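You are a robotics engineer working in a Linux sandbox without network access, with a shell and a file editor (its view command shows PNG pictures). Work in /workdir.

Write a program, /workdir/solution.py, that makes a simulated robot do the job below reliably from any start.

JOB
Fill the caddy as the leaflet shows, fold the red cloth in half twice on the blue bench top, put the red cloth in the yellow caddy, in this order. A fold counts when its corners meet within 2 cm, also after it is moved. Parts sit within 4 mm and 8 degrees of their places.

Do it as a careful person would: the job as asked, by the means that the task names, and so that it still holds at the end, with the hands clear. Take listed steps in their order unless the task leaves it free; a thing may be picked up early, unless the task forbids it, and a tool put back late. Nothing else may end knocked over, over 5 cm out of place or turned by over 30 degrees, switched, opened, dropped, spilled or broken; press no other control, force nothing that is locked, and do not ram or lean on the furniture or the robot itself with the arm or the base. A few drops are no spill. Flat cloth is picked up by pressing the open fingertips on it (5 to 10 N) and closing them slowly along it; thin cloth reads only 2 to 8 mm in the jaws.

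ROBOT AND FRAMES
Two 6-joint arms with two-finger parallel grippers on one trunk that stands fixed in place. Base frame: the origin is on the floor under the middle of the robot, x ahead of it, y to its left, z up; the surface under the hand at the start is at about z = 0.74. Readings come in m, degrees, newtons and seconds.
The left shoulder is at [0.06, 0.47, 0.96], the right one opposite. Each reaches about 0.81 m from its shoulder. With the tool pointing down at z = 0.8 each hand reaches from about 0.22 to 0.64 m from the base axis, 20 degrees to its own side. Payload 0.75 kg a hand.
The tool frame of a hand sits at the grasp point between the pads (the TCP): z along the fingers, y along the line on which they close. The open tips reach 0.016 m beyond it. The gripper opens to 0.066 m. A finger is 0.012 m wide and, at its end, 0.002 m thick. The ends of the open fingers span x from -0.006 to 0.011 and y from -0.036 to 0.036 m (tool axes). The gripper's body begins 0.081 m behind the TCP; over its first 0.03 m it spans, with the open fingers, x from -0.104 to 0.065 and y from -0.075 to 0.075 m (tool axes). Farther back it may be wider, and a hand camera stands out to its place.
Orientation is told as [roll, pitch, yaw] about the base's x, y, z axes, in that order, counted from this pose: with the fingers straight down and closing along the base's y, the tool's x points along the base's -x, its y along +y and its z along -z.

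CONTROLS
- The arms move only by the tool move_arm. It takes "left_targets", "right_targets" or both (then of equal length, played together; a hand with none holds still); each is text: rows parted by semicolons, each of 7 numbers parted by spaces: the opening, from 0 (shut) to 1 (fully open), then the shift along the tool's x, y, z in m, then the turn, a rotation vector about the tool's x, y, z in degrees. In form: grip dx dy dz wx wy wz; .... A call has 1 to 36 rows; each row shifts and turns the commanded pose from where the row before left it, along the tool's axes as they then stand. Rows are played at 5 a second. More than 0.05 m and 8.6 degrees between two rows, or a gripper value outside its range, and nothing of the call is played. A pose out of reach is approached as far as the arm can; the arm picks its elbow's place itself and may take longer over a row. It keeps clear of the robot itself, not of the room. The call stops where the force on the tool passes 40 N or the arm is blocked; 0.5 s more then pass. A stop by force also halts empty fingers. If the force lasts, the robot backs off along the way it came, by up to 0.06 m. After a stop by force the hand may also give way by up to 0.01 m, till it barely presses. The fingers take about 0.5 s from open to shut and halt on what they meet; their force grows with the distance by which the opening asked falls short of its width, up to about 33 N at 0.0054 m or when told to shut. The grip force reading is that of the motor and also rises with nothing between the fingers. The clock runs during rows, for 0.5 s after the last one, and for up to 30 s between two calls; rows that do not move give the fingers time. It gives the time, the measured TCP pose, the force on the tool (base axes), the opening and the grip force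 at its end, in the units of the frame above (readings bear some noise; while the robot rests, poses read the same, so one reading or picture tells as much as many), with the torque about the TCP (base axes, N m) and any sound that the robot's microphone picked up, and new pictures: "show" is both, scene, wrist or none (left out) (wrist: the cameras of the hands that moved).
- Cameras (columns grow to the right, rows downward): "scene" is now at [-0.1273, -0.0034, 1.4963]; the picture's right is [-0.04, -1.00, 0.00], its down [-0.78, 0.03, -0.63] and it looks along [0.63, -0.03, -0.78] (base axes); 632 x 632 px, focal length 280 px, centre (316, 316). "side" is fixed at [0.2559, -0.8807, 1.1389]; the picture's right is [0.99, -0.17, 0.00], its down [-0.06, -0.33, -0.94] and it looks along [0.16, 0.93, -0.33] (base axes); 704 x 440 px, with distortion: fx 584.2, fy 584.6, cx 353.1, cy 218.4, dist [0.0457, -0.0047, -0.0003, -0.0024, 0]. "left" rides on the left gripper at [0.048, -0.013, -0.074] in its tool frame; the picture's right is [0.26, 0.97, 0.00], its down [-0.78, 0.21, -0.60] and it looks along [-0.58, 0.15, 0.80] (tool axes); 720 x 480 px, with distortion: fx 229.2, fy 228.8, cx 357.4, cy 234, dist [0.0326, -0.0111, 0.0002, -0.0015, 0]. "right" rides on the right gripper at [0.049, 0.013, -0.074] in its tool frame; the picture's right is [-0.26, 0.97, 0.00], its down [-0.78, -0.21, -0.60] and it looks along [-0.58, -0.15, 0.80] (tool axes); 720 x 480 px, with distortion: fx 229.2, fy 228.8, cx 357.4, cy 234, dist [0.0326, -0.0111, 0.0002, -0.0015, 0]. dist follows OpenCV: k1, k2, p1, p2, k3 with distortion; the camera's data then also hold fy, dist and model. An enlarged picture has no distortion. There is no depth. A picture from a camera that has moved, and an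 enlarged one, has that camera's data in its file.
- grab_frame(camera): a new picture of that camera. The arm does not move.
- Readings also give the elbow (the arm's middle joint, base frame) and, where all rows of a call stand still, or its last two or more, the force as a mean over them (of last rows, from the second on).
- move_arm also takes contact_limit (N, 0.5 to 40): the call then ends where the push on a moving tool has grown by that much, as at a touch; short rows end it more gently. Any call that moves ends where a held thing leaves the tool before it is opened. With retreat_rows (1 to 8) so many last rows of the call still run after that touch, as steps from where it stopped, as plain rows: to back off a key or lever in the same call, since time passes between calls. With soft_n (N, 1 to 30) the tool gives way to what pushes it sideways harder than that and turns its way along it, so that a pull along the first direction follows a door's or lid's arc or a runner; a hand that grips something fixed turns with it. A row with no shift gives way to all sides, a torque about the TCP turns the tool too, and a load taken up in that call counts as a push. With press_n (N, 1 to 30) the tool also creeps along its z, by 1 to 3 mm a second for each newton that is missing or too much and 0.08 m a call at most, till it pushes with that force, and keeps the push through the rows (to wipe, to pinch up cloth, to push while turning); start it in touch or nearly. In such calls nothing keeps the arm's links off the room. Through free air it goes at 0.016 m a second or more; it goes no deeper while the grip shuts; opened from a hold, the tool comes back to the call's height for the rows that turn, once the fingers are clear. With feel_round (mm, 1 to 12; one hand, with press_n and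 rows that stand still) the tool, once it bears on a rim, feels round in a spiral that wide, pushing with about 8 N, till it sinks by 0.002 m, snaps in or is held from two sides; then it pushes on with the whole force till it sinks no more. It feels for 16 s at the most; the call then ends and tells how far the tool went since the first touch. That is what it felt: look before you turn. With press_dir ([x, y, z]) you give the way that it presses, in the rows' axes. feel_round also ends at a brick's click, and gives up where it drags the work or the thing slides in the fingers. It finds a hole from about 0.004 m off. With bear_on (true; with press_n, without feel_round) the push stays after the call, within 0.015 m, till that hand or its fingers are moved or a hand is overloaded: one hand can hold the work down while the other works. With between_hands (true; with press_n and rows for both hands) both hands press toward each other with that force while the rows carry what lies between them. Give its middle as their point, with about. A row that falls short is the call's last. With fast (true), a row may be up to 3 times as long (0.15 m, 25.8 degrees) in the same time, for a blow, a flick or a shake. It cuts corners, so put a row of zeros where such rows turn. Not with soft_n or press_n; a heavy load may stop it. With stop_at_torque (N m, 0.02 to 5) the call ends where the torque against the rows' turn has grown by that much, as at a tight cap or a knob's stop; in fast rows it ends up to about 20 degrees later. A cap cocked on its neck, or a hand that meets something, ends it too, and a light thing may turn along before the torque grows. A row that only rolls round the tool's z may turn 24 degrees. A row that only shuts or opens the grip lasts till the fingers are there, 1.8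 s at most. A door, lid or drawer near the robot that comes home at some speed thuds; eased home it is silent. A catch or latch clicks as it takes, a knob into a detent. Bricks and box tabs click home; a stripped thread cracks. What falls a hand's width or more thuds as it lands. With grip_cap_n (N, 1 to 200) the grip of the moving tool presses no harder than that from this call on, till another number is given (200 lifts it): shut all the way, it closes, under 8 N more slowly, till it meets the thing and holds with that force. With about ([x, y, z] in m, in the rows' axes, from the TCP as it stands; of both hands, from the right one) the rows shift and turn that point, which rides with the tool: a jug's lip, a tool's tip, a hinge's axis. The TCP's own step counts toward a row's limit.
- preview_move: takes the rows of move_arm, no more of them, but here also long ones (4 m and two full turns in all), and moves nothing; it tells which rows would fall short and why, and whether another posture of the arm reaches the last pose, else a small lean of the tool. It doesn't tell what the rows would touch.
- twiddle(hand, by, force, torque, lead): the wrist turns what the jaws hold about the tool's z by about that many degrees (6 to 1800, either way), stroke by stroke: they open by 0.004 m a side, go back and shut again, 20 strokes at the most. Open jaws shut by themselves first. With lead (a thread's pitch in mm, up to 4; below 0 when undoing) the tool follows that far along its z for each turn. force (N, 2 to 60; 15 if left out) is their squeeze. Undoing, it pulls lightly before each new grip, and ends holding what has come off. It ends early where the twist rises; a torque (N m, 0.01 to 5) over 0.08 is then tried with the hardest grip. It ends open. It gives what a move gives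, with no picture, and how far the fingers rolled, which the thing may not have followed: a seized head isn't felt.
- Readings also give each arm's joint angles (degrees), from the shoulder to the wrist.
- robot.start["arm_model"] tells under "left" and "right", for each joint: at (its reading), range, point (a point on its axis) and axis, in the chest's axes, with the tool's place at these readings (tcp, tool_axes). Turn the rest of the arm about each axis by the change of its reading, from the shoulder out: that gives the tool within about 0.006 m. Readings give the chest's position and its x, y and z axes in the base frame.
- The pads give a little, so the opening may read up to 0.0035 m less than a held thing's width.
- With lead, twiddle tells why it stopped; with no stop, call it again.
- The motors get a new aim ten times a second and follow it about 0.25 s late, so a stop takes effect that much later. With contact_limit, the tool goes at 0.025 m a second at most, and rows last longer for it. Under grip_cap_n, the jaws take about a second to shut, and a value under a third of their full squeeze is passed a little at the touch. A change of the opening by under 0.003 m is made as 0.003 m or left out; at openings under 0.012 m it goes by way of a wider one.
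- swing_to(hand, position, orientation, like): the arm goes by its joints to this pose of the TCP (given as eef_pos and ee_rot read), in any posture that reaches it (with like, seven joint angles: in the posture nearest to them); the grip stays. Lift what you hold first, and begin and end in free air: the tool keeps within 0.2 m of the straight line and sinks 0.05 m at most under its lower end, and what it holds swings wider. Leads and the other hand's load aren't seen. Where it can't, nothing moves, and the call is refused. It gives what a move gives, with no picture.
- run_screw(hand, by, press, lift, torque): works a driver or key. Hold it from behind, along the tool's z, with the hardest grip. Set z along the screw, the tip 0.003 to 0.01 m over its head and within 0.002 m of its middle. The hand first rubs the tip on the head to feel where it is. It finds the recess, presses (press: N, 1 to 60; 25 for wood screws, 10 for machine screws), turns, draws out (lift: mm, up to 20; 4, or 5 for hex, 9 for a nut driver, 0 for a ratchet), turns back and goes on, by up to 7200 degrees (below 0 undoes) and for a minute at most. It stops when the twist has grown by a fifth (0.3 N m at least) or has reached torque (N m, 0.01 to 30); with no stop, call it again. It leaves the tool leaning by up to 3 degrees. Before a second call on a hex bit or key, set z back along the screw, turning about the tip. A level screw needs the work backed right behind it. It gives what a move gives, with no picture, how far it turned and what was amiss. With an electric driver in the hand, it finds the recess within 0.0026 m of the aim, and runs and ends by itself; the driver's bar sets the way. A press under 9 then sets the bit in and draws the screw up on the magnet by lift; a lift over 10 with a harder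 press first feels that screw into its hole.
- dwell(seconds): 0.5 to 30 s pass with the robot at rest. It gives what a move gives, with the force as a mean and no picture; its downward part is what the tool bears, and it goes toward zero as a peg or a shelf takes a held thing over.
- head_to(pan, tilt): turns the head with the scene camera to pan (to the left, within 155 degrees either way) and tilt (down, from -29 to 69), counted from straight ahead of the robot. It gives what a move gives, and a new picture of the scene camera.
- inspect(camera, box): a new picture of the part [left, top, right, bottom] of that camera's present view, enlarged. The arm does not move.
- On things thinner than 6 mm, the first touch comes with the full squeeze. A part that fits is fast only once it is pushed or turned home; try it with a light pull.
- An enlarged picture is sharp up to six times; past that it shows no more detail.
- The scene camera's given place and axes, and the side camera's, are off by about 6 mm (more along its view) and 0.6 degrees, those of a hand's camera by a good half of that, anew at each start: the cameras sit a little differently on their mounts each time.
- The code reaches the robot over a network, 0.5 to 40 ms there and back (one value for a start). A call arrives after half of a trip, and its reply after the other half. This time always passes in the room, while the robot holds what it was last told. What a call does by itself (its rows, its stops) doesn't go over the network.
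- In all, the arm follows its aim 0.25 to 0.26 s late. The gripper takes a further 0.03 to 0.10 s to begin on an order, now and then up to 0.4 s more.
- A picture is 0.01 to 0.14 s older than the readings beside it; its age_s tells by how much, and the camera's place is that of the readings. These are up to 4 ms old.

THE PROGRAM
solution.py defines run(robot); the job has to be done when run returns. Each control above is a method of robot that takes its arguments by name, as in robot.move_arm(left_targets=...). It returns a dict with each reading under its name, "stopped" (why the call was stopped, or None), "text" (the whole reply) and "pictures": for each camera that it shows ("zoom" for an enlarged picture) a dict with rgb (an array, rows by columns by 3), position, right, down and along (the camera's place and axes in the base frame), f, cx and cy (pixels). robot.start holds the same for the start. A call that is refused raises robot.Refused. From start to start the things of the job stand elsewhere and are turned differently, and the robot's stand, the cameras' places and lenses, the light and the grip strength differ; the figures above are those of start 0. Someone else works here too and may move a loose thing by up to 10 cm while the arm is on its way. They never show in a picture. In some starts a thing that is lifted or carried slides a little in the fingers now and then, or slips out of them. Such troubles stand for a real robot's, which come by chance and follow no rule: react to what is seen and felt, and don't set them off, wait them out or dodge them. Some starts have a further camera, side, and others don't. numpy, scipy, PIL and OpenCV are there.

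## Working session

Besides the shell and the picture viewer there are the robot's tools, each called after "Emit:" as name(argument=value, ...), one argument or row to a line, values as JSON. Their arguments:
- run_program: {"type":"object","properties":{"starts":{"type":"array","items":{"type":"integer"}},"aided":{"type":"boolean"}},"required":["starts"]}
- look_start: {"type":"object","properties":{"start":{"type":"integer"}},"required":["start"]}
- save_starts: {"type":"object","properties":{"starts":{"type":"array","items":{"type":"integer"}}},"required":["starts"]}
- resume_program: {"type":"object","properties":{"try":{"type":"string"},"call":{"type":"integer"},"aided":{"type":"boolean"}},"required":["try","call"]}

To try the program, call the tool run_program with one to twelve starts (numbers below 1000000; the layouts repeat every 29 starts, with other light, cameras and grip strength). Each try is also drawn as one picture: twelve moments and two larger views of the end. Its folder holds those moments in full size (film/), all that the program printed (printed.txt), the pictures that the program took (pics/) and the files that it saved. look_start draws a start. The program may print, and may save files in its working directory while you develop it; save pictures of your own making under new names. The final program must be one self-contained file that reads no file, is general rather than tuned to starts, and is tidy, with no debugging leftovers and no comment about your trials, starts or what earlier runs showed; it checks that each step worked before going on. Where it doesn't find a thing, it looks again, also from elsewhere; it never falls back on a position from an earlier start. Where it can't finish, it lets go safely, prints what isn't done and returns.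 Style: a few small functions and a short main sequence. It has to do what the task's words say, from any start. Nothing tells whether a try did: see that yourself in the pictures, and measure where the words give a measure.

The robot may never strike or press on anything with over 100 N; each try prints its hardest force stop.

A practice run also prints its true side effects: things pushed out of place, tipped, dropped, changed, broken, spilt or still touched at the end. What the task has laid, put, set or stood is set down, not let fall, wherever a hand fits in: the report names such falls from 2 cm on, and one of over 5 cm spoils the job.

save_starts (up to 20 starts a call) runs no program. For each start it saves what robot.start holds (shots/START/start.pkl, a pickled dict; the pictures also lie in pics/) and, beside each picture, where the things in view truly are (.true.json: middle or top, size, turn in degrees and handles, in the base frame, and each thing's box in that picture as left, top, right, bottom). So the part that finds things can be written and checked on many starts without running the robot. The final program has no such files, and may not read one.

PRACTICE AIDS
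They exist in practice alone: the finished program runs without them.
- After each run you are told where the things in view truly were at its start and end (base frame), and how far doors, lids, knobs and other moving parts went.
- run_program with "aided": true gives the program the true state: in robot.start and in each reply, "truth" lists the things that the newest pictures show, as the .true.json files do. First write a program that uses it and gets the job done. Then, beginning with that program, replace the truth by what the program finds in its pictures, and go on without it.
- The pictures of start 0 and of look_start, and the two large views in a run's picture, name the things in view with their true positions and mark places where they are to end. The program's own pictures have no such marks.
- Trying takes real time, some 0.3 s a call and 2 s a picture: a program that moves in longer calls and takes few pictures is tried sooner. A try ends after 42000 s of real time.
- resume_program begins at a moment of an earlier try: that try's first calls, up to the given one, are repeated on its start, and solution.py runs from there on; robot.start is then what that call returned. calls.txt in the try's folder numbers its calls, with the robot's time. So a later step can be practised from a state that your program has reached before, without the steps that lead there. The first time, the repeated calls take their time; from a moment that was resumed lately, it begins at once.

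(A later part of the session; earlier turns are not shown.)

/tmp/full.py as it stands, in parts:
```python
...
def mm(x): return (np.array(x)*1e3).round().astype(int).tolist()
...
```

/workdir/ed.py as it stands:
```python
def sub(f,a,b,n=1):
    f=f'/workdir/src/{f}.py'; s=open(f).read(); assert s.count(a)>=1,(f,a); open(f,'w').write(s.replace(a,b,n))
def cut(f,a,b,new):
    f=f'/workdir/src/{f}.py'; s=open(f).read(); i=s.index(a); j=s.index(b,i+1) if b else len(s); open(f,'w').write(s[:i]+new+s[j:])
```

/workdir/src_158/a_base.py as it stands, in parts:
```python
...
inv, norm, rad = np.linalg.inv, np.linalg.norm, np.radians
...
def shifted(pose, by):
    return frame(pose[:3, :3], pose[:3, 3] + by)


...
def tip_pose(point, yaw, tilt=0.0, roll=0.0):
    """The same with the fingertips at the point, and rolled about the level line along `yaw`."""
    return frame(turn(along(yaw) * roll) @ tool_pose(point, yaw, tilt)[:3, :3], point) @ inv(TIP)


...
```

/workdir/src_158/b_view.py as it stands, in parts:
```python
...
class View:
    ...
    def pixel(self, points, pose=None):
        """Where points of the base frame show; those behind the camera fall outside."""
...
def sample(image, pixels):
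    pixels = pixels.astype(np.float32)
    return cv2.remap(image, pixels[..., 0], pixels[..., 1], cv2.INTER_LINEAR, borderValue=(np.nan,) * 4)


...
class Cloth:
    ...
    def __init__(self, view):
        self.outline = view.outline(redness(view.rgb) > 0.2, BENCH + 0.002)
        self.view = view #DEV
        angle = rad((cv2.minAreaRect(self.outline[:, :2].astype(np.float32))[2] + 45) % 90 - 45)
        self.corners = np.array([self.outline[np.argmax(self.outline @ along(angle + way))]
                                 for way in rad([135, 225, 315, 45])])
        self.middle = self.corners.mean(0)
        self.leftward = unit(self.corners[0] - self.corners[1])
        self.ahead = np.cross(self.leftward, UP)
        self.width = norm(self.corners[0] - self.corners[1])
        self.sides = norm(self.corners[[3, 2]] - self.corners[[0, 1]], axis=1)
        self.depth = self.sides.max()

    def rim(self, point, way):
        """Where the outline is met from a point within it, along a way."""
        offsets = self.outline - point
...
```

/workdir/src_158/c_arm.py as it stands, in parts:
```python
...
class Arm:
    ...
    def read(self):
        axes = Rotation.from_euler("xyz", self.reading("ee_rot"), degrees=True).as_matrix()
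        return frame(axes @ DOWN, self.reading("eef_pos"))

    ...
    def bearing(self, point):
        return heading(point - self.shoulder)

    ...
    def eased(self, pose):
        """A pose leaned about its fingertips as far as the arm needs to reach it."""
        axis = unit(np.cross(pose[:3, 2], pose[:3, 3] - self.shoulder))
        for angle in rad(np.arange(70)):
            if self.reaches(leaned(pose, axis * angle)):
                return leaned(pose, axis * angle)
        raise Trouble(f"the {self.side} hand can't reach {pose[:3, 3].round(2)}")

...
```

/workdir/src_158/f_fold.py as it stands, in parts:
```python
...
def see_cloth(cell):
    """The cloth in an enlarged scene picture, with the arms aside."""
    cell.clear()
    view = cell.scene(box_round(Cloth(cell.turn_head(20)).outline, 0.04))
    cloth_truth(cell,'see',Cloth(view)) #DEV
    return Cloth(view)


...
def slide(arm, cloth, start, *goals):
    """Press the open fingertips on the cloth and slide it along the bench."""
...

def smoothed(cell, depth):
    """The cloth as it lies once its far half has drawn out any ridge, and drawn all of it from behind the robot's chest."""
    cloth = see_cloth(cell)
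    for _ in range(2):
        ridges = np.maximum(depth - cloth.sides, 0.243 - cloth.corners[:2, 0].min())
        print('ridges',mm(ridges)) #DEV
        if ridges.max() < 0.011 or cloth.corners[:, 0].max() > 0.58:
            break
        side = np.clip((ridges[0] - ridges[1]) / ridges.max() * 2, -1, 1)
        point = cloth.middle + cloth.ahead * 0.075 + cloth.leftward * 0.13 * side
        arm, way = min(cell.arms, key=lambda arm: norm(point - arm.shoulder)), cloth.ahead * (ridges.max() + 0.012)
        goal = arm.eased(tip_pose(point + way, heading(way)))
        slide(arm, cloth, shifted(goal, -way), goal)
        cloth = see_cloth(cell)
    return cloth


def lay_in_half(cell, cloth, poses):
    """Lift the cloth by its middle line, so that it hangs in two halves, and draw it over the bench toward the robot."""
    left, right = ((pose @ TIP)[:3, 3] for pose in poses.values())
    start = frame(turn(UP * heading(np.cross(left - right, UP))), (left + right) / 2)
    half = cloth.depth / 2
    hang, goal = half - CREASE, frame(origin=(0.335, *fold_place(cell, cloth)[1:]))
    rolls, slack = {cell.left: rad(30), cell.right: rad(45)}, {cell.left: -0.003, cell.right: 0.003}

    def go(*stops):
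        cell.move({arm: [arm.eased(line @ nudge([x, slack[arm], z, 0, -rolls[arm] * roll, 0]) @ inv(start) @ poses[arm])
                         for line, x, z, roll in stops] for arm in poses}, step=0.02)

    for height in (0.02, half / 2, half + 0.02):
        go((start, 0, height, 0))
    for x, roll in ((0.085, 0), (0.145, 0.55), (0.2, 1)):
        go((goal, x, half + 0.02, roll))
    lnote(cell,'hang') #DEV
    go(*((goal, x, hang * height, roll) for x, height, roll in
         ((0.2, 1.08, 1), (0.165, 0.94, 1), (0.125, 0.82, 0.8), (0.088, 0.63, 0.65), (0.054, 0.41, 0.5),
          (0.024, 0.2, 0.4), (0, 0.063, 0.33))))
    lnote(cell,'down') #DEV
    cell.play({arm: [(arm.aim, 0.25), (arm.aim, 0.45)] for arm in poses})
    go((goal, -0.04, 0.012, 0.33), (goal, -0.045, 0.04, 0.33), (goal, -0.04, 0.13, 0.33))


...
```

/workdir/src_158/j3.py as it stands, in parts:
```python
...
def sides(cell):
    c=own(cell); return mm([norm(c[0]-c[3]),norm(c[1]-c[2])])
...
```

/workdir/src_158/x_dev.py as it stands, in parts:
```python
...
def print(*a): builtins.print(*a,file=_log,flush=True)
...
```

```bash
cd /workdir && python3 - <<'E'
from ed import *
sub('b_view','''        self.depth = self.sides.max()
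''','''        self.depth = self.sides.max()
        light = sample(view.rgb.max(2), view.pixel(np.array([[*self.corners[:2], self.middle]]) - self.ahead * 0.007))[0]
        self.hidden = light[:2] < 0.55 * light[2]     # which near corners reach behind the robot's dark chest
''')
cut('f_fold','def smoothed(cell, depth):','def lay_in_half(','''def smoothed(cell, depth):
    """The cloth as it lies once it is drawn from behind the robot's chest, and one half of it away from any ridge."""
    cloth = see_cloth(cell)
    for _ in range(2):
        ridges = np.maximum(depth - cloth.sides, 0) + 0.011 * cloth.hidden
        print('ridges',mm(ridges),cloth.hidden,mm(cloth.corners[:,0])) #DEV
        if ridges.max() < 0.011:
            break
        way = cloth.ahead * (-1 if cloth.corners[:2, 0].min() - ridges.max() > 0.245 else 1)
        point = cloth.middle + way * 0.075 + cloth.leftward * 0.13 * np.clip((ridges[0] - ridges[1]) / ridges.max() * 2, -1, 1)
        arm, way = min(cell.arms, key=lambda arm: norm(point - arm.shoulder)), way * (ridges.max() + 0.012)
        goal = arm.eased(tip_pose(point + way, arm.bearing(point)))
        slide(arm, cloth, arm.eased(shifted(goal, -way)), goal)
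        cloth = see_cloth(cell)
    return cloth


''')
E
cat > t114.py <<'E'
import re,glob,sys,numpy as np
rows=[]
for f in sorted(sum((glob.glob(f'runs/{r}_start*/log.txt') for r in sys.argv[1:]),[])):
    L=open(f).read().split('\n')
    i=[i for i,l in enumerate(L) if l.startswith('C see') and 350<int(re.search(r' S (\d+)',l)[1])<420]
    if not i: continue
    i=i[0]; H=[l for l in L[:i] if l.startswith('L hang')]; D=[l for l in L[:i] if l.startswith('L down')]
    r=np.array(eval(re.search(r'rel (\[\[.*?\]\])',L[i])[1])); u=-r[0]/np.linalg.norm(r[0]); a=np.cross(u,[0,0,1]); R=np.array([a,u,[0,0,1]]); l,rr=R@r[2],R@(r[1]-r[0])
    h,d=([eval(x) for x in re.findall(r'\[.*?\]',X[-1])[:4]] for X in (H,D)); F=lambda v:'%4d%4d%5d'%tuple(v)
    rows.append((rr[0],f"{f[5:8]} {f.split('start')[1][:-8]:>3} lat{(l[1]+rr[1])/2:4.0f} L{l[0]:3.0f} R{rr[0]:3.0f} hang{F(h[2])}|{F(h[3])} down{F(d[2])}|{F(d[3])} Ly {h[0][1]} {h[1][1]} {d[0][0]} {d[0][1]} {d[1][1]}"))
for _,s in sorted(rows): print(s)
E
python3 t114.py 149 150 153 154 157
```

```text
157 353 lat -13 L  5 R -9 hang   9  -7 -132|   4 -21 -109 down 132  -8   -9| 123 -21   -7 Ly 22 6 122 22 8
150 326 lat -14 L  6 R -8 hang   4  -4 -130|  25 -18 -119 down 131   4   -6| 121 -12   -6 Ly 27 13 122 33 19
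154 120 lat -14 L  6 R -5 hang   9  -4 -133|  20 -19 -118 down 128  -3  -12| 123 -16  -11 Ly 28 13 129 27 13
153 332 lat -14 L  3 R -4 hang  14  -1 -133|  40 -16 -117 down 134  -1   -5| 129 -15   -5 Ly 27 11 128 31 17
157 356 lat -13 L  4 R -4 hang  -1  -3 -133|  -2 -17 -114 down 132  -4  -10| 128 -17   -9 Ly 29 14 127 26 13
154 343 lat -14 L  5 R -3 hang   7  -6 -132|  42 -22 -117 down 133  -6   -7| 131 -20   -7 Ly 27 11 130 29 14
154 347 lat -13 L  1 R -2 hang  14  -4 -134|  28 -17 -126 down 131  -4   -8| 128 -16   -8 Ly 25 12 125 28 15
157 360 lat -13 L  3 R -2 hang  -5  -3 -131|  19 -19 -121 down 130  -8   -8| 127 -20   -8 Ly 24 10 127 23 10
149 252 lat -14 L  4 R -2 hang   7   0 -134|  33 -16 -120 down 132   0  -10| 130 -14  -10 Ly 28 12 129 24 11
153  33 lat -12 L  5 R -2 hang  15  -6 -132|  35 -19 -119 down 125  -5  -13| 123 -17  -12 Ly 27 12 128 26 14
150 319 lat -13 L  0 R -2 hang   5 -11 -132|  32 -25 -123 down 131  -9   -6| 128 -21   -6 Ly 13 0 126 17 5
149 299 lat -12 L  4 R -1 hang  10  -2 -134|  45 -17 -119 down 135  -1   -8| 134 -14   -7 Ly 22 7 132 26 13
149 306 lat -14 L  3 R -1 hang  16   1 -133|  47 -14 -117 down 130  -1   -9| 130 -14   -9 Ly 32 15 127 30 17
154 178 lat -12 L -1 R -1 hang  -1  -9 -133|  27 -23 -119 down 127  -9  -10| 126 -20   -9 Ly 22 7 127 22 10
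153 337 lat -13 L  2 R -0 hang  17   1 -131|  40 -13 -114 down 128   2   -7| 128 -11   -6 Ly 30 15 116 32 19
154 342 lat -14 L  5 R -0 hang  16   1 -131|  51 -14 -113 down 130   1   -8| 129 -13   -8 Ly 33 18 127 35 22
153  62 lat -14 L  2 R -0 hang   5  -4 -139|  14 -18 -133 down 131  -3   -9| 131 -17   -9 Ly 33 18 127 28 14
149 313 lat -13 L  4 R -0 hang  15  -3 -133|  37 -18 -117 down 128  -3   -8| 128 -16   -7 Ly 24 10 124 24 11
150 327 lat -13 L  5 R -0 hang   7   0 -132|  26 -13 -121 down 131   1  -10| 131 -12  -10 Ly 33 20 131 32 20
153 149 lat -10 L  1 R -0 hang  18  -2 -137|  20 -12 -132 down 135  -6   -9| 135 -16   -8 Ly 26 15 128 28 18
153 334 lat -13 L  2 R -0 hang   9   0 -132|  43 -15 -116 down 133  -2   -9| 132 -15   -8 Ly 29 14 133 29 16
154 348 lat -14 L  7 R  1 hang  22  -8 -133|  33 -22 -115 down 130  -7  -10| 130 -20   -9 Ly 20 4 123 25 11
150 325 lat -13 L  1 R  2 hang   9  -1 -132|  22 -12 -126 down 127  -2  -11| 129 -14  -10 Ly 27 14 125 28 16
153 338 lat -14 L  7 R  2 hang  18   9 -132|  44  -6 -114 down 124   2  -17| 125 -10  -16 Ly 36 20 121 36 22
150 318 lat -11 L  3 R  2 hang  10  -1 -133|  26 -13 -128 down 131  -1   -8| 133 -12   -7 Ly 27 15 130 27 16
150 320 lat -12 L  4 R  2 hang   5  -3 -131|  19 -16 -126 down 121  -8  -10| 123 -19   -9 Ly 25 12 125 22 10
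157 351 lat -14 L  4 R  3 hang  12  -3 -138|  13 -17 -133 down 128  -4  -11| 131 -17  -10 Ly 26 14 119 26 13
150 330 lat -12 L  5 R  3 hang   8  -2 -132|  17 -14 -127 down 124   1   -8| 127 -10   -7 Ly 29 16 115 34 22
154 339 lat -11 L  1 R  3 hang  -1  -6 -134|   4 -17 -131 down 131  -5  -11| 133 -15  -10 Ly 21 8 129 25 14
154 341 lat -11 L  4 R  3 hang  17  -6 -132|  32 -19 -125 down 126  -6  -10| 128 -18   -9 Ly 27 14 129 28 17
157 349 lat  -2 L-17 R  3 hang  12   2 -131|  26   0 -125 down 125   5   -8| 128   4   -6 Ly 33 28 119 37 32
149 289 lat -10 L  3 R  3 hang   7   2 -134|  10  -9 -131 down 121   0  -14| 123  -8  -13 Ly 31 19 126 28 17
154 344 lat  -9 L  0 R  3 hang  11  -3 -132|  21 -13 -128 down 125  -1  -10| 128 -10   -9 Ly 28 17 129 28 19
153 335 lat -11 L  4 R  3 hang  10  -7 -131|  21 -20 -125 down 122  -9  -11| 125 -20  -10 Ly 25 13 126 25 14
157 357 lat -10 L  2 R  3 hang  10   3 -134|  17 -10 -127 down 116  -8  -18| 118 -18  -17 Ly 31 19 135 26 15
150 324 lat -13 L  5 R  4 hang  10   4 -136|  25  -9 -127 down 121  -5  -18| 125 -16  -17 Ly 36 23 123 32 19
150 322 lat -11 L  5 R  4 hang  16  -6 -134|  21 -18 -130 down 127  -7   -7| 131 -18   -6 Ly 25 13 125 26 14
157 323 lat  -9 L  4 R  4 hang  15   3 -135|  21  -6 -130 down 131   0  -10| 134  -9   -9 Ly 30 19 126 32 22
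153 120 lat -10 L  1 R  4 hang  13  -1 -135|  20 -12 -130 down 129  -1  -10| 133 -11   -9 Ly 28 16 129 29 19
149 311 lat -12 L  5 R  4 hang   5   0 -133|  30 -15 -119 down 123  -4  -10| 127 -16   -9 Ly 28 12 124 27 14
150 328 lat -11 L  1 R  4 hang   0   0 -135|  33 -15 -121 down 119  -8  -16| 123 -19  -15 Ly 22 7 127 22 10
157 359 lat -11 L  4 R  4 hang   8 -11 -132|  25 -25 -119 down 124 -12  -11| 128 -23  -10 Ly 19 5 131 17 5
157 358 lat -12 L  8 R  5 hang  -2  -3 -133|  17 -16 -129 down 127  -3  -10| 132 -15   -9 Ly 22 9 124 21 9
153 333 lat -11 L  4 R  5 hang  10  -6 -133|  36 -21 -120 down 122  -9  -12| 127 -19  -11 Ly 22 7 127 22 10
157 354 lat -11 L  4 R  6 hang   8  -3 -130|  29 -14 -125 down 117  -3  -11| 123 -13  -10 Ly 25 12 112 26 15
153 336 lat -11 L  5 R  6 hang  10  -3 -133|  54 -18 -114 down 125  -5  -10| 132 -15   -9 Ly 22 7 127 24 13
150 329 lat -11 L  4 R  6 hang   6   1 -131|  16 -11 -127 down 123   0  -12| 129 -10  -11 Ly 29 18 127 29 19
153 331 lat -11 L  5 R  6 hang   6   1 -132|  23 -13 -119 down 123  -4   -8| 131 -15   -7 Ly 29 15 125 27 16
157 350 lat -10 L  4 R  6 hang   7   0 -133|  19 -12 -129 down 126   1  -10| 132 -10   -9 Ly 27 15 131 27 16
157 355 lat -11 L  4 R  7 hang  -4  -1 -131|  32 -17 -117 down 120   2   -8| 126  -9   -7 Ly 33 17 126 27 16
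154 340 lat -13 L  6 R 11 hang   2  -2 -131|  15 -18 -119 down 112  -9   -8| 124 -21   -6 Ly 30 15 128 26 13
149 302 lat -11 L  5 R 13 hang  -4   6 -132|  34 -11 -117 down 108  -4  -11| 122 -15  -10 Ly 31 15 123 28 16
```

```bash
cd /workdir && wc -l src/[a-g]_*.py && cat src/f_fold.py
```

```text
   118 src/a_base.py
   161 src/b_item.py
   285 src/b_view.py
   401 src/c_arm.py
   395 src/d_fill.py
   121 src/e_haul.py
   431 src/f_fold.py
   110 src/g_main.py
  2022 total
# ---------------------------------------------------------------- handling the cloth

EX, EY = np.eye(3)[:2]
CREASE = 0.023                      # how much cloth stands above the fingertips in a pinch
CLEARANCE = 0.0105                  # between the bench's edge and fingertips that grip what hangs over it


def box_round(points, margin):
    return list(itertools.product(*zip(np.min(points, 0) - margin, np.max(points, 0) + margin)))


def see_cloth(cell):
    """The cloth in an enlarged scene picture, with the arms aside."""
    cell.clear()
    view = cell.scene(box_round(Cloth(cell.turn_head(20)).outline, 0.04))
    cloth_truth(cell,'see',Cloth(view)) #DEV
    return Cloth(view)


def hover(arm, pose, cloth):
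    """Go over a pose on the cloth, and measure the hand's place on the cloth's outline."""
    arm.swing(arm.eased(shifted(pose, UP * 0.13)))
    arm.jaws(1)
    view = arm.look()
    eye, information, met = cloth.fit(view)
    print('sight',arm.side,met.sum(),len(met),(gap(arm.eye(),eye)*U).round(1),cloth.shows(view)) #DEV
    if met.sum() >= 25 and norm(gap(view.pose, eye)[:3]) < 0.03:
        arm.doubt[[12, 13], [12, 13]] += 0.003 ** 2
        arm.learn_eye(eye, information)
    elif not cloth.shows(view):
        raise Trouble("the cloth isn't where it was")


def align(arm, pose, cloth, point, *ways):
    """Look closely at the cloth's sides that lie these ways from a point on it, with the hand turned as in
    the pose, and correct the arm's place by them."""
    rims = np.array([cloth.rim(point, way) for way in ways])
    over = arm.eased(frame(pose[:3, :3], rims.mean(0)) @ frame(origin=(-0.035, *0.06 * pose[2, 1:3])) @ inv(TIP))
    arm.swing(arm.eased(shifted(over, UP * 0.07)))
    arm.jaws(0)
    arm.move(over)
    seen = Cloth(arm.look(box_round(rims, np.array([0.04, 0.04, 0]))))
    shift = sum(rim - seen.rim(rim - way * 0.022, way) for rim, way in zip(rims, ways))
    print('align',mm(shift)) #DEV
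    if norm(shift) > 0.02:
        raise Trouble("the cloth isn't where it was")
    arm.errors = arm.errors + np.r_[np.zeros(12), shift, 0]
    arm.jaws(1)


def rise(arm):
    """Take the push off the bench and go up."""
    arm.cell.play({arm: [(shifted(arm.aim, UP * lift), arm.grip) for lift in (0.02, 0.04)]})
    arm.move(arm.eased(shifted(arm.hand(), UP * 0.1)))


def slide(arm, cloth, start, *goals):
    """Press the open fingertips on the cloth and slide it along the bench."""
    hover(arm, start, cloth)
    arm.press(start, 4)
    arm.move(*goals, step=0.015, press_n=7)
    say(arm,'slid',goals[-1]) #DEV
    rise(arm)


def clench(cell, arms):
    """Shut the fingers on cloth; where they halt with a weak grip, shut them anew."""
    cell.play({arm: [(arm.aim, 0)] for arm in arms}, grip_cap_n=200)
    for slack in (0.03, 0.05, 0.015, 0.08):
        weak = [arm for arm in arms if arm.reading("gripper_force") < 14]
        if weak:
            print('FIRM',[(a.reading('finger_gap'),a.reading('gripper_force')) for a in weak]) #DEV
            cell.play({arm: [(arm.aim, arm.reading("finger_gap") / 0.066 + slack), (arm.aim, 0)] for arm in weak})


def slip_out(arm, way):
    """Let go of cloth that lies on the lower finger: that one stays, then slides out along a way."""
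    across = arm.hand()[:3, 1] * np.sign(arm.hand()[2, 1])
    arm.cell.play({arm: [(shifted(arm.aim, across * 0.033 * x), x) for x in (0.2, 0.3, 0.4)]})
    hand = arm.hand()
    arm.move(*(arm.eased(shifted(hand, way * out + UP * up)) for out, up in ((0.035, 0.004), (0.055, 0.03), (0.06, 0.12))),
             step=0.015)


def pat(arm, point):
    """Press down a corner of the folded cloth, as its top layer may have curled up in the fingers."""
    pose = arm.eased(tip_pose(point, arm.bearing(point)))
    cloth_truth(arm.cell,'prepat',pic=True,F=frame(origin=point)) #DEV
    arm.grip = 0.1
    arm.move(arm.eased(shifted(pose, UP * 0.1)), arm.eased(shifted(pose, UP * 0.03)))
    arm.settle(arm.eased(shifted(pose, UP * 0.025)), 0.003, 2)
    arm.move(pose, step=0.006)
    say(arm,'pat',pose); cloth_truth(arm.cell,'pat',pic=True,F=frame(origin=arm.tip())) #DEV
    rise(arm)
    arm.park()


# ---------------------------------------------------------------- the first fold

def pinch_pose(arm, point, yaw, most):
    """The pose for a pinch that leans no more than the arm needs; None if that is more than `most` degrees."""
    poses = (tip_pose(point, yaw, tilt) for tilt in rad(np.arange(6, most, 2)))
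    return next((pose for pose in poses if arm.stretch(pose) < 0.572), None)


def right_limit(cell):
    """The y to which the cloth is brought for the right hand, which has to stay clear of the filled caddy."""
    tall = max(seat(cell.caddy, part)[1, 3] for part in PARTS)
    return max(0.0, caddy_corners(cell.caddy)[:, 1].max() + 0.04, tall + 0.13)


def fold_place(cell, cloth):
    """Where the middle of the cloth is to lie, so that both hands reach it."""
    return np.array([np.clip(cloth.middle[0] - 0.02, 0.395, 0.41), right_limit(cell) + cloth.width / 2, BENCH + 0.001])


def draw_near(cell, cloth):
    """Slide the flat cloth by its right edge to where the right hand reaches it."""
    start = cloth.rim(cloth.middle, -cloth.leftward) + cloth.leftward * 0.03 - UP * 0.001
    goal = fold_place(cell, cloth) - EY * (cloth.width / 2 - 0.03)
    slide(cell.left, cloth, tip_pose(start, heading(-cloth.leftward)), tip_pose(goal, -np.pi / 2))


def middle_poses(cell, cloth, most):
    """For each hand, its pose for a pinch at its end of the cloth's middle line; None if out of reach."""
    poses = {}
    for arm, near, far, side, inset in ((cell.left, 0, 3, 1, 0.0125), (cell.right, 1, 2, -1, 0.01)):
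        outward, farward = cloth.leftward * side, unit(cloth.corners[far] - cloth.corners[near])
        point = cloth.corners[[near, far]].mean(0) - outward * 0.036
        point = (cloth.rim(point, farward) + cloth.rim(point, -farward)) / 2 - farward * 0.0015 * side
        point = point + farward*V.get('poff',{}).get(arm.side,0) #DEV
        poses[arm] = pinch_pose(arm, cloth.rim(point, outward) - outward * inset - UP * 0.001, heading(-outward), most)
    return poses


def straddle(arm, pose):
    """Press the open fingertips on the cloth, anew if they land astray. Gives the aim without the push."""
    arm.jaws(0.85, grip_cap_n=200)
    for within in (0.003, 0.0045, np.inf):
        light = arm.press(pose, 8)
        astray = (arm.tip() - (pose @ TIP)[:3, 3]) @ pose[:3, 1]
        print('astray',arm.side[0],mm(astray)) #DEV
        if abs(astray) < within:
            return light
        arm.cell.play({arm: [(shifted(light, UP * 0.012), arm.grip)]})


def nip(cell, poses):
    """Close the pressing fingertips of both hands slowly along the cloth."""
    light = {arm: straddle(arm, pose) for arm, pose in poses.items()}
    A=ab(cell,poses); land_note(cell,poses) #DEV
    cell.play({arm: [(shifted(arm.aim, -UP * 0.0002 * (i % 2)), x) for i, x in enumerate(np.linspace(0.785, 0.18, 10))]
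               for arm in poses})
    cell.play({arm: [(light[arm], 0.18), (shifted(light[arm], UP * 0.0005), 0.18)] for arm in poses})
    clench(cell, poses)
    pinch_note(cell,poses,A) #DEV


def kinked(view, cloth):
    """Whether the ridge between the hands has a kink: its steep flanks show pale."""
    onward, across = np.mgrid[-0.05:0.05:0.001, -0.14:0.14:0.001, :1][:2]
    red = redness(sample(view.rgb, view.pixel(cloth.middle + onward * cloth.ahead + across * cloth.leftward)))
    print('kinks',np.sum(red < 0.65 * np.median(red))) #DEV
    return np.sum(red < 0.65 * np.median(red)) >= 300


def pinched_evenly(cell, cloth, depth, most):
    """Whether both hands hold the same ridge of cloth, and have drawn the near corners in by a finger's travel at most."""
    view = cell.scene(box_round(cloth.outline, 0.04))
    drawn = [(cloth.corner(near, view) - cloth.corners[3 - near]) @ cloth.ahead + depth for near in (0, 1)]
    print('drawn',mm(drawn)) #DEV
    return (not kinked(view, cloth) and drawn[0] > 0.012 and max(drawn) < most
            and min(arm.reading("finger_gap") for arm in cell.arms) >= 0.0014)


def unpinch(cell):
    """Open the fingers along the cloth, and go up."""
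    cell.play({arm: [(shifted(arm.loaded(arm.aim, -UP * 6), UP * 0.0002 * (i % 2)), x)
                     for i, x in enumerate(np.linspace(0, 1, 12))] for arm in cell.arms})
    for arm in cell.arms:
        rise(arm)


def smoothed(cell, depth):
    """The cloth as it lies once it is drawn from behind the robot's chest, and one half of it away from any ridge."""
    cloth = see_cloth(cell)
    for _ in range(2):
        ridges = np.maximum(depth - cloth.sides, 0) + 0.011 * cloth.hidden
        print('ridges',mm(ridges),cloth.hidden,mm(cloth.corners[:,0])) #DEV
        if ridges.max() < 0.011:
            break
        way = cloth.ahead * (-1 if cloth.corners[:2, 0].min() - ridges.max() > 0.245 else 1)
        point = cloth.middle + way * 0.075 + cloth.leftward * 0.13 * np.clip((ridges[0] - ridges[1]) / ridges.max() * 2, -1, 1)
        arm, way = min(cell.arms, key=lambda arm: norm(point - arm.shoulder)), way * (ridges.max() + 0.012)
        goal = arm.eased(tip_pose(point + way, arm.bearing(point)))
        slide(arm, cloth, arm.eased(shifted(goal, -way)), goal)
        cloth = see_cloth(cell)
    return cloth


def lay_in_half(cell, cloth, poses):
    """Lift the cloth by its middle line, so that it hangs in two halves, and draw it over the bench toward the robot."""
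    left, right = ((pose @ TIP)[:3, 3] for pose in poses.values())
    start = frame(turn(UP * heading(np.cross(left - right, UP))), (left + right) / 2)
    half = cloth.depth / 2
    hang, goal = half - CREASE, frame(origin=(0.335, *fold_place(cell, cloth)[1:]))
    rolls, slack = {cell.left: rad(30), cell.right: rad(45)}, {cell.left: -0.003, cell.right: 0.003}

    def go(*stops):
        cell.move({arm: [arm.eased(line @ nudge([x, slack[arm], z, 0, -rolls[arm] * roll, 0]) @ inv(start) @ poses[arm])
                         for line, x, z, roll in stops] for arm in poses}, step=0.02)

    for height in (0.02, half / 2, half + 0.02):
        go((start, 0, height, 0))
    for x, roll in ((0.085, 0), (0.145, 0.55), (0.2, 1)):
        go((goal, x, half + 0.02, roll))
    lnote(cell,'hang') #DEV
    go(*((goal, x, hang * height, roll) for x, height, roll in
         ((0.2, 1.08, 1), (0.165, 0.94, 1), (0.125, 0.82, 0.8), (0.088, 0.63, 0.65), (0.054, 0.41, 0.5),
          (0.024, 0.2, 0.4), (0, 0.063, 0.33))))
    lnote(cell,'down') #DEV
    cell.play({arm: [(arm.aim, 0.25), (arm.aim, 0.45)] for arm in poses})
    go((goal, -0.04, 0.012, 0.33), (goal, -0.045, 0.04, 0.33), (goal, -0.04, 0.13, 0.33))


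def first_fold(cell, depth):
    """Fold the far half of the cloth, which is that deep, on the near half."""
    lean = 23
    for attempt in range(8):
        cloth = smoothed(cell, depth)
        poses = middle_poses(cell, cloth, lean)
        if any(pose is None for pose in poses.values()):
            draw_near(cell, cloth)
            lean += 10
            continue
        for arm, pose in poses.items():
            hover(arm, pose, cloth)
        align(cell.left, poses[cell.left], cloth, (poses[cell.left] @ TIP)[:3, 3] - cloth.leftward * 0.035, cloth.ahead)
        cell.left.move(shifted(poses[cell.left], UP * 0.06))
        cell.cloth=cloth #DEV
        nip(cell, poses)
        if pinched_evenly(cell, cloth, depth, 0.033 + 0.003 * attempt):
            return lay_in_half(cell, cloth, poses)
        unpinch(cell)
    raise Trouble("the fingers don't get hold of the cloth's middle")


# ---------------------------------------------------------------- gripping the cloth at the bench's edge

# Where and how the left hand grips: its x on the bench's edge; how far the cloth is turned there; the hand's yaw, tilt and
# roll on the cloth; how far that hangs over; the left and right corner of its open side, and how far ahead of that side the
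# grip is; from where the lower finger comes in; the least thickness of all the layers. Each has a form for a far edge.
EdgeGrip = collections.namedtuple("EdgeGrip", "x skew yaw tilt roll overhang corners inset outward least")
END_GRIP = EdgeGrip(0.39, 0, 0, 0, rad(-38), 0.0365, (3, 2), -0.06, (0, 0.035, 0), 0.0019)
CORNER_GRIP = EdgeGrip(0.375, 0, rad(45), 0, rad(-57), 0.038, (0, 1), 0.028, (-0.052, 0.019, 0), 0.003)
FAR_GRIPS = {END_GRIP: END_GRIP._replace(x=0.33, skew=rad(24), tilt=rad(28), inset=-0.04),
             CORNER_GRIP: CORNER_GRIP._replace(x=0.335, yaw=rad(55), tilt=rad(15), roll=rad(-54))}


class Brink:
    """The bench's left edge, over which the folded cloth is slid so that a finger gets under it."""

    def __init__(self, cell, grip):
        """Find the edge; measure the cloth while it lies flat; feel for the edge with the hand turned as it will grip."""
        self.cell, self.arm, cloth = cell, cell.left, see_cloth(cell)
        xs, start = np.arange(grip.x - 0.06, grip.x + 0.1, 0.004), cloth.outline[:, 1].max()
        ys = find_brink(cell.scene(), xs, np.arange(start - 0.06, 1.1, 0.001)) + np.arange(-0.03, 0.03, 0.001)
        self.y = find_brink(cell.scene([(xs[0], ys[0], BENCH), (xs[-1], ys[-1], BENCH)]), xs, ys)
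        print('brink',round(self.y,4)) #DEV
        self.grip = grip = FAR_GRIPS[grip] if self.y > 0.82 else grip
        self.axes = tip_pose(np.zeros(3), grip.yaw, grip.tilt, grip.roll)[:3, :3]
        left, right = map(cloth.corner, grip.corners)
        self.length = norm(left - right)
        self.offset = inv(self.anchor(cloth)) @ on_bench(left, heading(left - right) - np.pi / 2)
        self.errors = self.feel()

    def anchor(self, cloth):
        """What hangs over droops, so the cloth's place is measured at its right corner."""
        return cloth.side_frame(self.grip.corners[1], self.length - 0.05)

    def feel(self):
        """Touch the bench's top and its side with shut fingers. Gives the arm's errors there."""
        arm, x, axes = self.arm, self.grip.x, turn(UP * self.grip.skew) @ self.axes
        top, side = (frame(axes, point - way * (np.abs(way @ axes[:, :2]) @ [0.006, 0.002])) @ inv(TIP)
                     for way, point in ((-UP, (x, self.y - 0.025, BENCH)), (-EY, (x, self.y, BENCH - 0.012))))
        arm.swing(arm.eased(shifted(top, UP * 0.1)))
        arm.jaws(0)
        arm.doubt[[13, 14], [13, 14]] += 0.005 ** 2
        self.cell.play({arm: [(arm.press(top, 4), 0)]})
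        arm.move(shifted(top, UP * 0.02), shifted(side, EY * 0.021 + UP * 0.032), step=0.02)
        try:
            arm.move(shifted(side, EY * 0.021), step=0.01)
            self.cell.play({arm: [(shifted(arm.press(side, 2, -EY), EY * 0.012), 0)]})
        except Trouble:
            arm.errors[13] -= 0.007     # the fingers have met the bench too soon
            raise
        finally:
            arm.move(*(arm.eased(shifted(side, EY * 0.012 + UP * height)) for height in (0.025, 0.12)), step=0.02)
        arm.jaws(1)
        return arm.errors

    def slide_out(self):
        """Slide the cloth till its left side hangs over. Gives the cloth and a frame at its left corner."""
        goal = on_bench((self.grip.x, self.y + self.grip.overhang), self.grip.skew) @ frame(origin=-EX * self.grip.inset)
        for slack in np.linspace(1, 1.8, 5):
            cloth = see_cloth(self.cell)
            corner = self.anchor(cloth) @ self.offset
            print('edge',(gap(goal,corner)*U).round(1)[[0,1,5]],round(self.length,3)); inF(self.cell,'edge',corner) #DEV
            miss = gap(corner, goal)[[0, 1, 5]]
            if np.all(np.abs(miss) / (0.02, 0.004, rad(4)) < slack):
                return cloth, corner
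            lead = self.grip.overhang + 0.03 if miss[1] > 0 else self.length - 0.04     # pushed cloth would buckle
            touch = tip_pose((apply(inv(corner), cloth.middle)[0], -lead, 0.003), -np.pi / 2)
            slide(self.arm, cloth, corner @ touch, shifted(goal @ touch, EY * 0.0025 * np.sign(miss[1])))
        raise Trouble("the cloth doesn't slide to the bench's edge")

    def tab(self, corner):
        """How much of the overhanging cloth comes between the fingers."""
        return (apply(corner, EX * self.grip.inset)[1] - self.y - CLEARANCE) / corner[1, 1]

    def take(self, cloth, corner):
        """Grip all the overhanging layers from above and below. The lower finger rises as the jaws close,
        and keeps off the bench while it could catch under its top."""
        arm, inset, outward = self.arm, self.grip.inset, corner[:3, :3] @ self.grip.outward
        shut = corner @ frame(self.axes, (inset, -self.tab(corner), 0)) @ inv(TIP)

        def opened(back, height, opening):
            lower = outward * back + UP * height + EY * np.interp(height, (-0.028, -0.02), (0.0045, 0))
            return shifted(shut, lower + shut[:3, 1] * np.sign(shut[2, 1]) * opening / 2)

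        arm.errors, under = self.errors, 0.015 - 0.066 * abs(shut[2, 1])
        align(arm, shut, cloth, apply(corner, (inset, -self.grip.overhang - 0.025, 0.002)), -corner[:3, 0] * np.sign(inset))
        arm.move(arm.eased(opened(1, 0.03, 0.066)), arm.eased(opened(1, under, 0.066)), step=0.02)
        try:
            arm.move(opened(0, under, 0.066), step=0.015)
            arm.settle(opened(0, under, 0.066), 0.002, 2)
            say(arm,'under',opened(0, under, 0.066)) #DEV
            stages = np.linspace((under, 0.066), (0.002, 0.016), 9)[1:]
            self.cell.play({arm: list(zip(arm.aims([opened(0, *stage) for stage in stages]), stages[:, 1] / 0.066))})
            clench(self.cell, [arm])
            say(arm,'shut',opened(0,.002,.016)); inF(self.cell,'shut',corner,1); intool(arm) #DEV
            if arm.reading("finger_gap") < self.grip.least:
                raise Trouble("the fingers haven't got all the layers of the cloth")
        except Trouble:
            arm.grip = 1
            arm.move(opened(0, under, 0.066), *(arm.eased(opened(1, height, 0.066)) for height in (under, 0.03)), step=0.015)
            raise


# ---------------------------------------------------------------- the second fold

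def second_fold(cell, brink):
    """Take the left end of the once folded cloth by its faces and lay it over on the right end."""
    arm, inset, length, (cloth, strip) = cell.left, brink.grip.inset, brink.length, brink.slide_out()
    radius = length / 2 - brink.tab(strip)

    def over(across, height, roll, drift=np.zeros(3)):
        point = (inset, -length / 2 - across * radius, height * radius)
        return arm.eased(shifted(strip @ tip_pose(point, 0, brink.grip.tilt, rad(roll)), drift))

    def moved():
        return cloth.corner(1, cell.scene(box_round(cloth.corners[1:2], 0.05))) - cloth.corner(1)

    align(arm, over(1, 0, 45), cloth, apply(strip, (-0.035, 0.035 - length, 0.002)), strip[:3, 0], -strip[:3, 1])
    landing = arm.errors
    arm.move(shifted(arm.hand(), UP * 0.07))
    brink.take(cloth, strip)
    drawn_in = np.clip(moved() @ strip[:3, :3], -0.004, 0.004)      # by the closing fingers
    offset = strip[:3, :3] @ (drawn_in * [-1, 2, 0] + [0.004, brink.y + 0.007 - arm.tip()[1], 0])
    ascent = [over(-0.97, 0.08, -38), over(-0.88, 0.22, -38), over(-0.6, 0.42, -20), over(-0.3, 0.48, 5), over(0, 0.48, 30)]
    arm.move(*ascent, step=0.02)
    print('apex',arm.reading("finger_gap")) #DEV
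    if arm.reading("finger_gap") < brink.grip.least:
        arm.move(*ascent[::-1], step=0.02)
        slip_out(arm, EY)
        raise Trouble("a layer of the cloth has slipped out of the fingers")
    print('switch',(gap(arm.hand(),arm.hand(None,landing))*U).round(1)) #DEV
    arm.errors = landing
    arm.move(over(0.3, 0.44, 45), over(0.55, 0.38, 45), over(0.75, 0.3, 45), step=0.02)
    drift = moved()
    print('offset',mm(offset)) #DEV
    for across, height in ((0.88, 0.22), (0.96, 0.16), (1, 0.09), (1, 0.09)):
        print('drift',mm(drawn_in),mm(drift+offset),round(length,3)); across<.9 and inF(cell,'mid',strip) #DEV
        arm.move(over(across, height, 45, drift + offset), step=0.015)
        drift += strip[:3, 1] * (strip[:3, 1] @ (moved() - drift))     # the lower half may be pulled along
    arm.settle(over(1, 0.09, 45, drift + offset), 0.002, 2)
    print('drift',mm(drawn_in),mm(drift+offset),round(length,3)); say(arm,'laid',over(1, 0.09, 45, drift + offset)); inF(cell,'laid',strip,1) #DEV
    slip_out(arm, -strip[:3, 1])
    arm.park() #DEV
    inF(cell,'fold2',strip,1) #DEV


# ---------------------------------------------------------------- putting the cloth in the caddy

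def turn_cloth(cell):
    """Turn the twice folded cloth round on the spot, so that its open corner becomes the near left one."""
    cloth = see_cloth(cell)
    middle = cloth.middle + UP * 0.003
    slide(cell.left, cloth, tip_pose(middle, heading(cloth.leftward)),
          *(tip_pose((0.42, *middle[1:]), yaw) for yaw in (0, -np.pi / 2)))


def lay_in(cell, brink, errors):
    """Lift the folded cloth by its open corner, let it hang, and lay it out in the bay, where the arm has these errors."""
    arm, (cloth, packet) = cell.left, brink.slide_out()
    size = np.array([cloth.depth, -brink.length, 0])
    brink.take(cloth, packet)
    held = inv(packet) @ arm.hand() @ TIP
    way, length = unit((size - held[:3, 3]) * [1, 1, 0]), norm((size - held[:3, 3])[:2]) - 0.008

    def over(corner, onward, height, lean=-29):
        axes = turn(np.cross(way, UP) * rad(lean)) @ held[:3, :3]
        return arm.eased(corner @ frame(axes, held[:3, 3] * [1, 1, 0] + (way * onward + UP * height) * length) @ inv(TIP))

    arm.move(*(over(packet, *stop) for stop in ((0, 0.05, 0), (0.085, 0.25, -5), (0.25, 0.55, -13), (0.47, 0.8, -20),
                                                 (0.68, 0.97, -26), (0.76, 1.2))), step=0.02)
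    cloth_truth(cell,'hang',pic=True); intool(arm) #DEV
    overview(cell)
    arm.errors = errors
    place = cell.caddy @ frame(origin=BAY + (0.009, -0.006, 0) - size / 2)
    if V.get('bench'): place=on_bench((.45,.12))@frame(origin=-size/2) #DEV
    arm.move(shifted(over(packet, 0.76, 1.55), -EY * 0.1), over(place, 0.3, 1.55), over(place, 0.8, 1.45),
             over(place, 0.82, 1.1))
    cloth_truth(cell,'over',pic=True,F=place) #DEV
    arm.move(*(over(place, onward, height) for onward, height in
               ((0.8, 0.98), (0.72, 0.9), (0.55, 0.72), (0.33, 0.5), (0.13, 0.27), (0, 0.07))), step=0.015)
    say(arm,'laid',over(place,0,.07)); cloth_truth(cell,'laid',pic=True,F=place) #DEV
    slip_out(arm, -place[:3, :3] @ way)
    pat(arm, apply(place, (0.02, -0.03, 0.01)))
    cloth_truth(cell,'in',pic=True,F=place) #DEV
```

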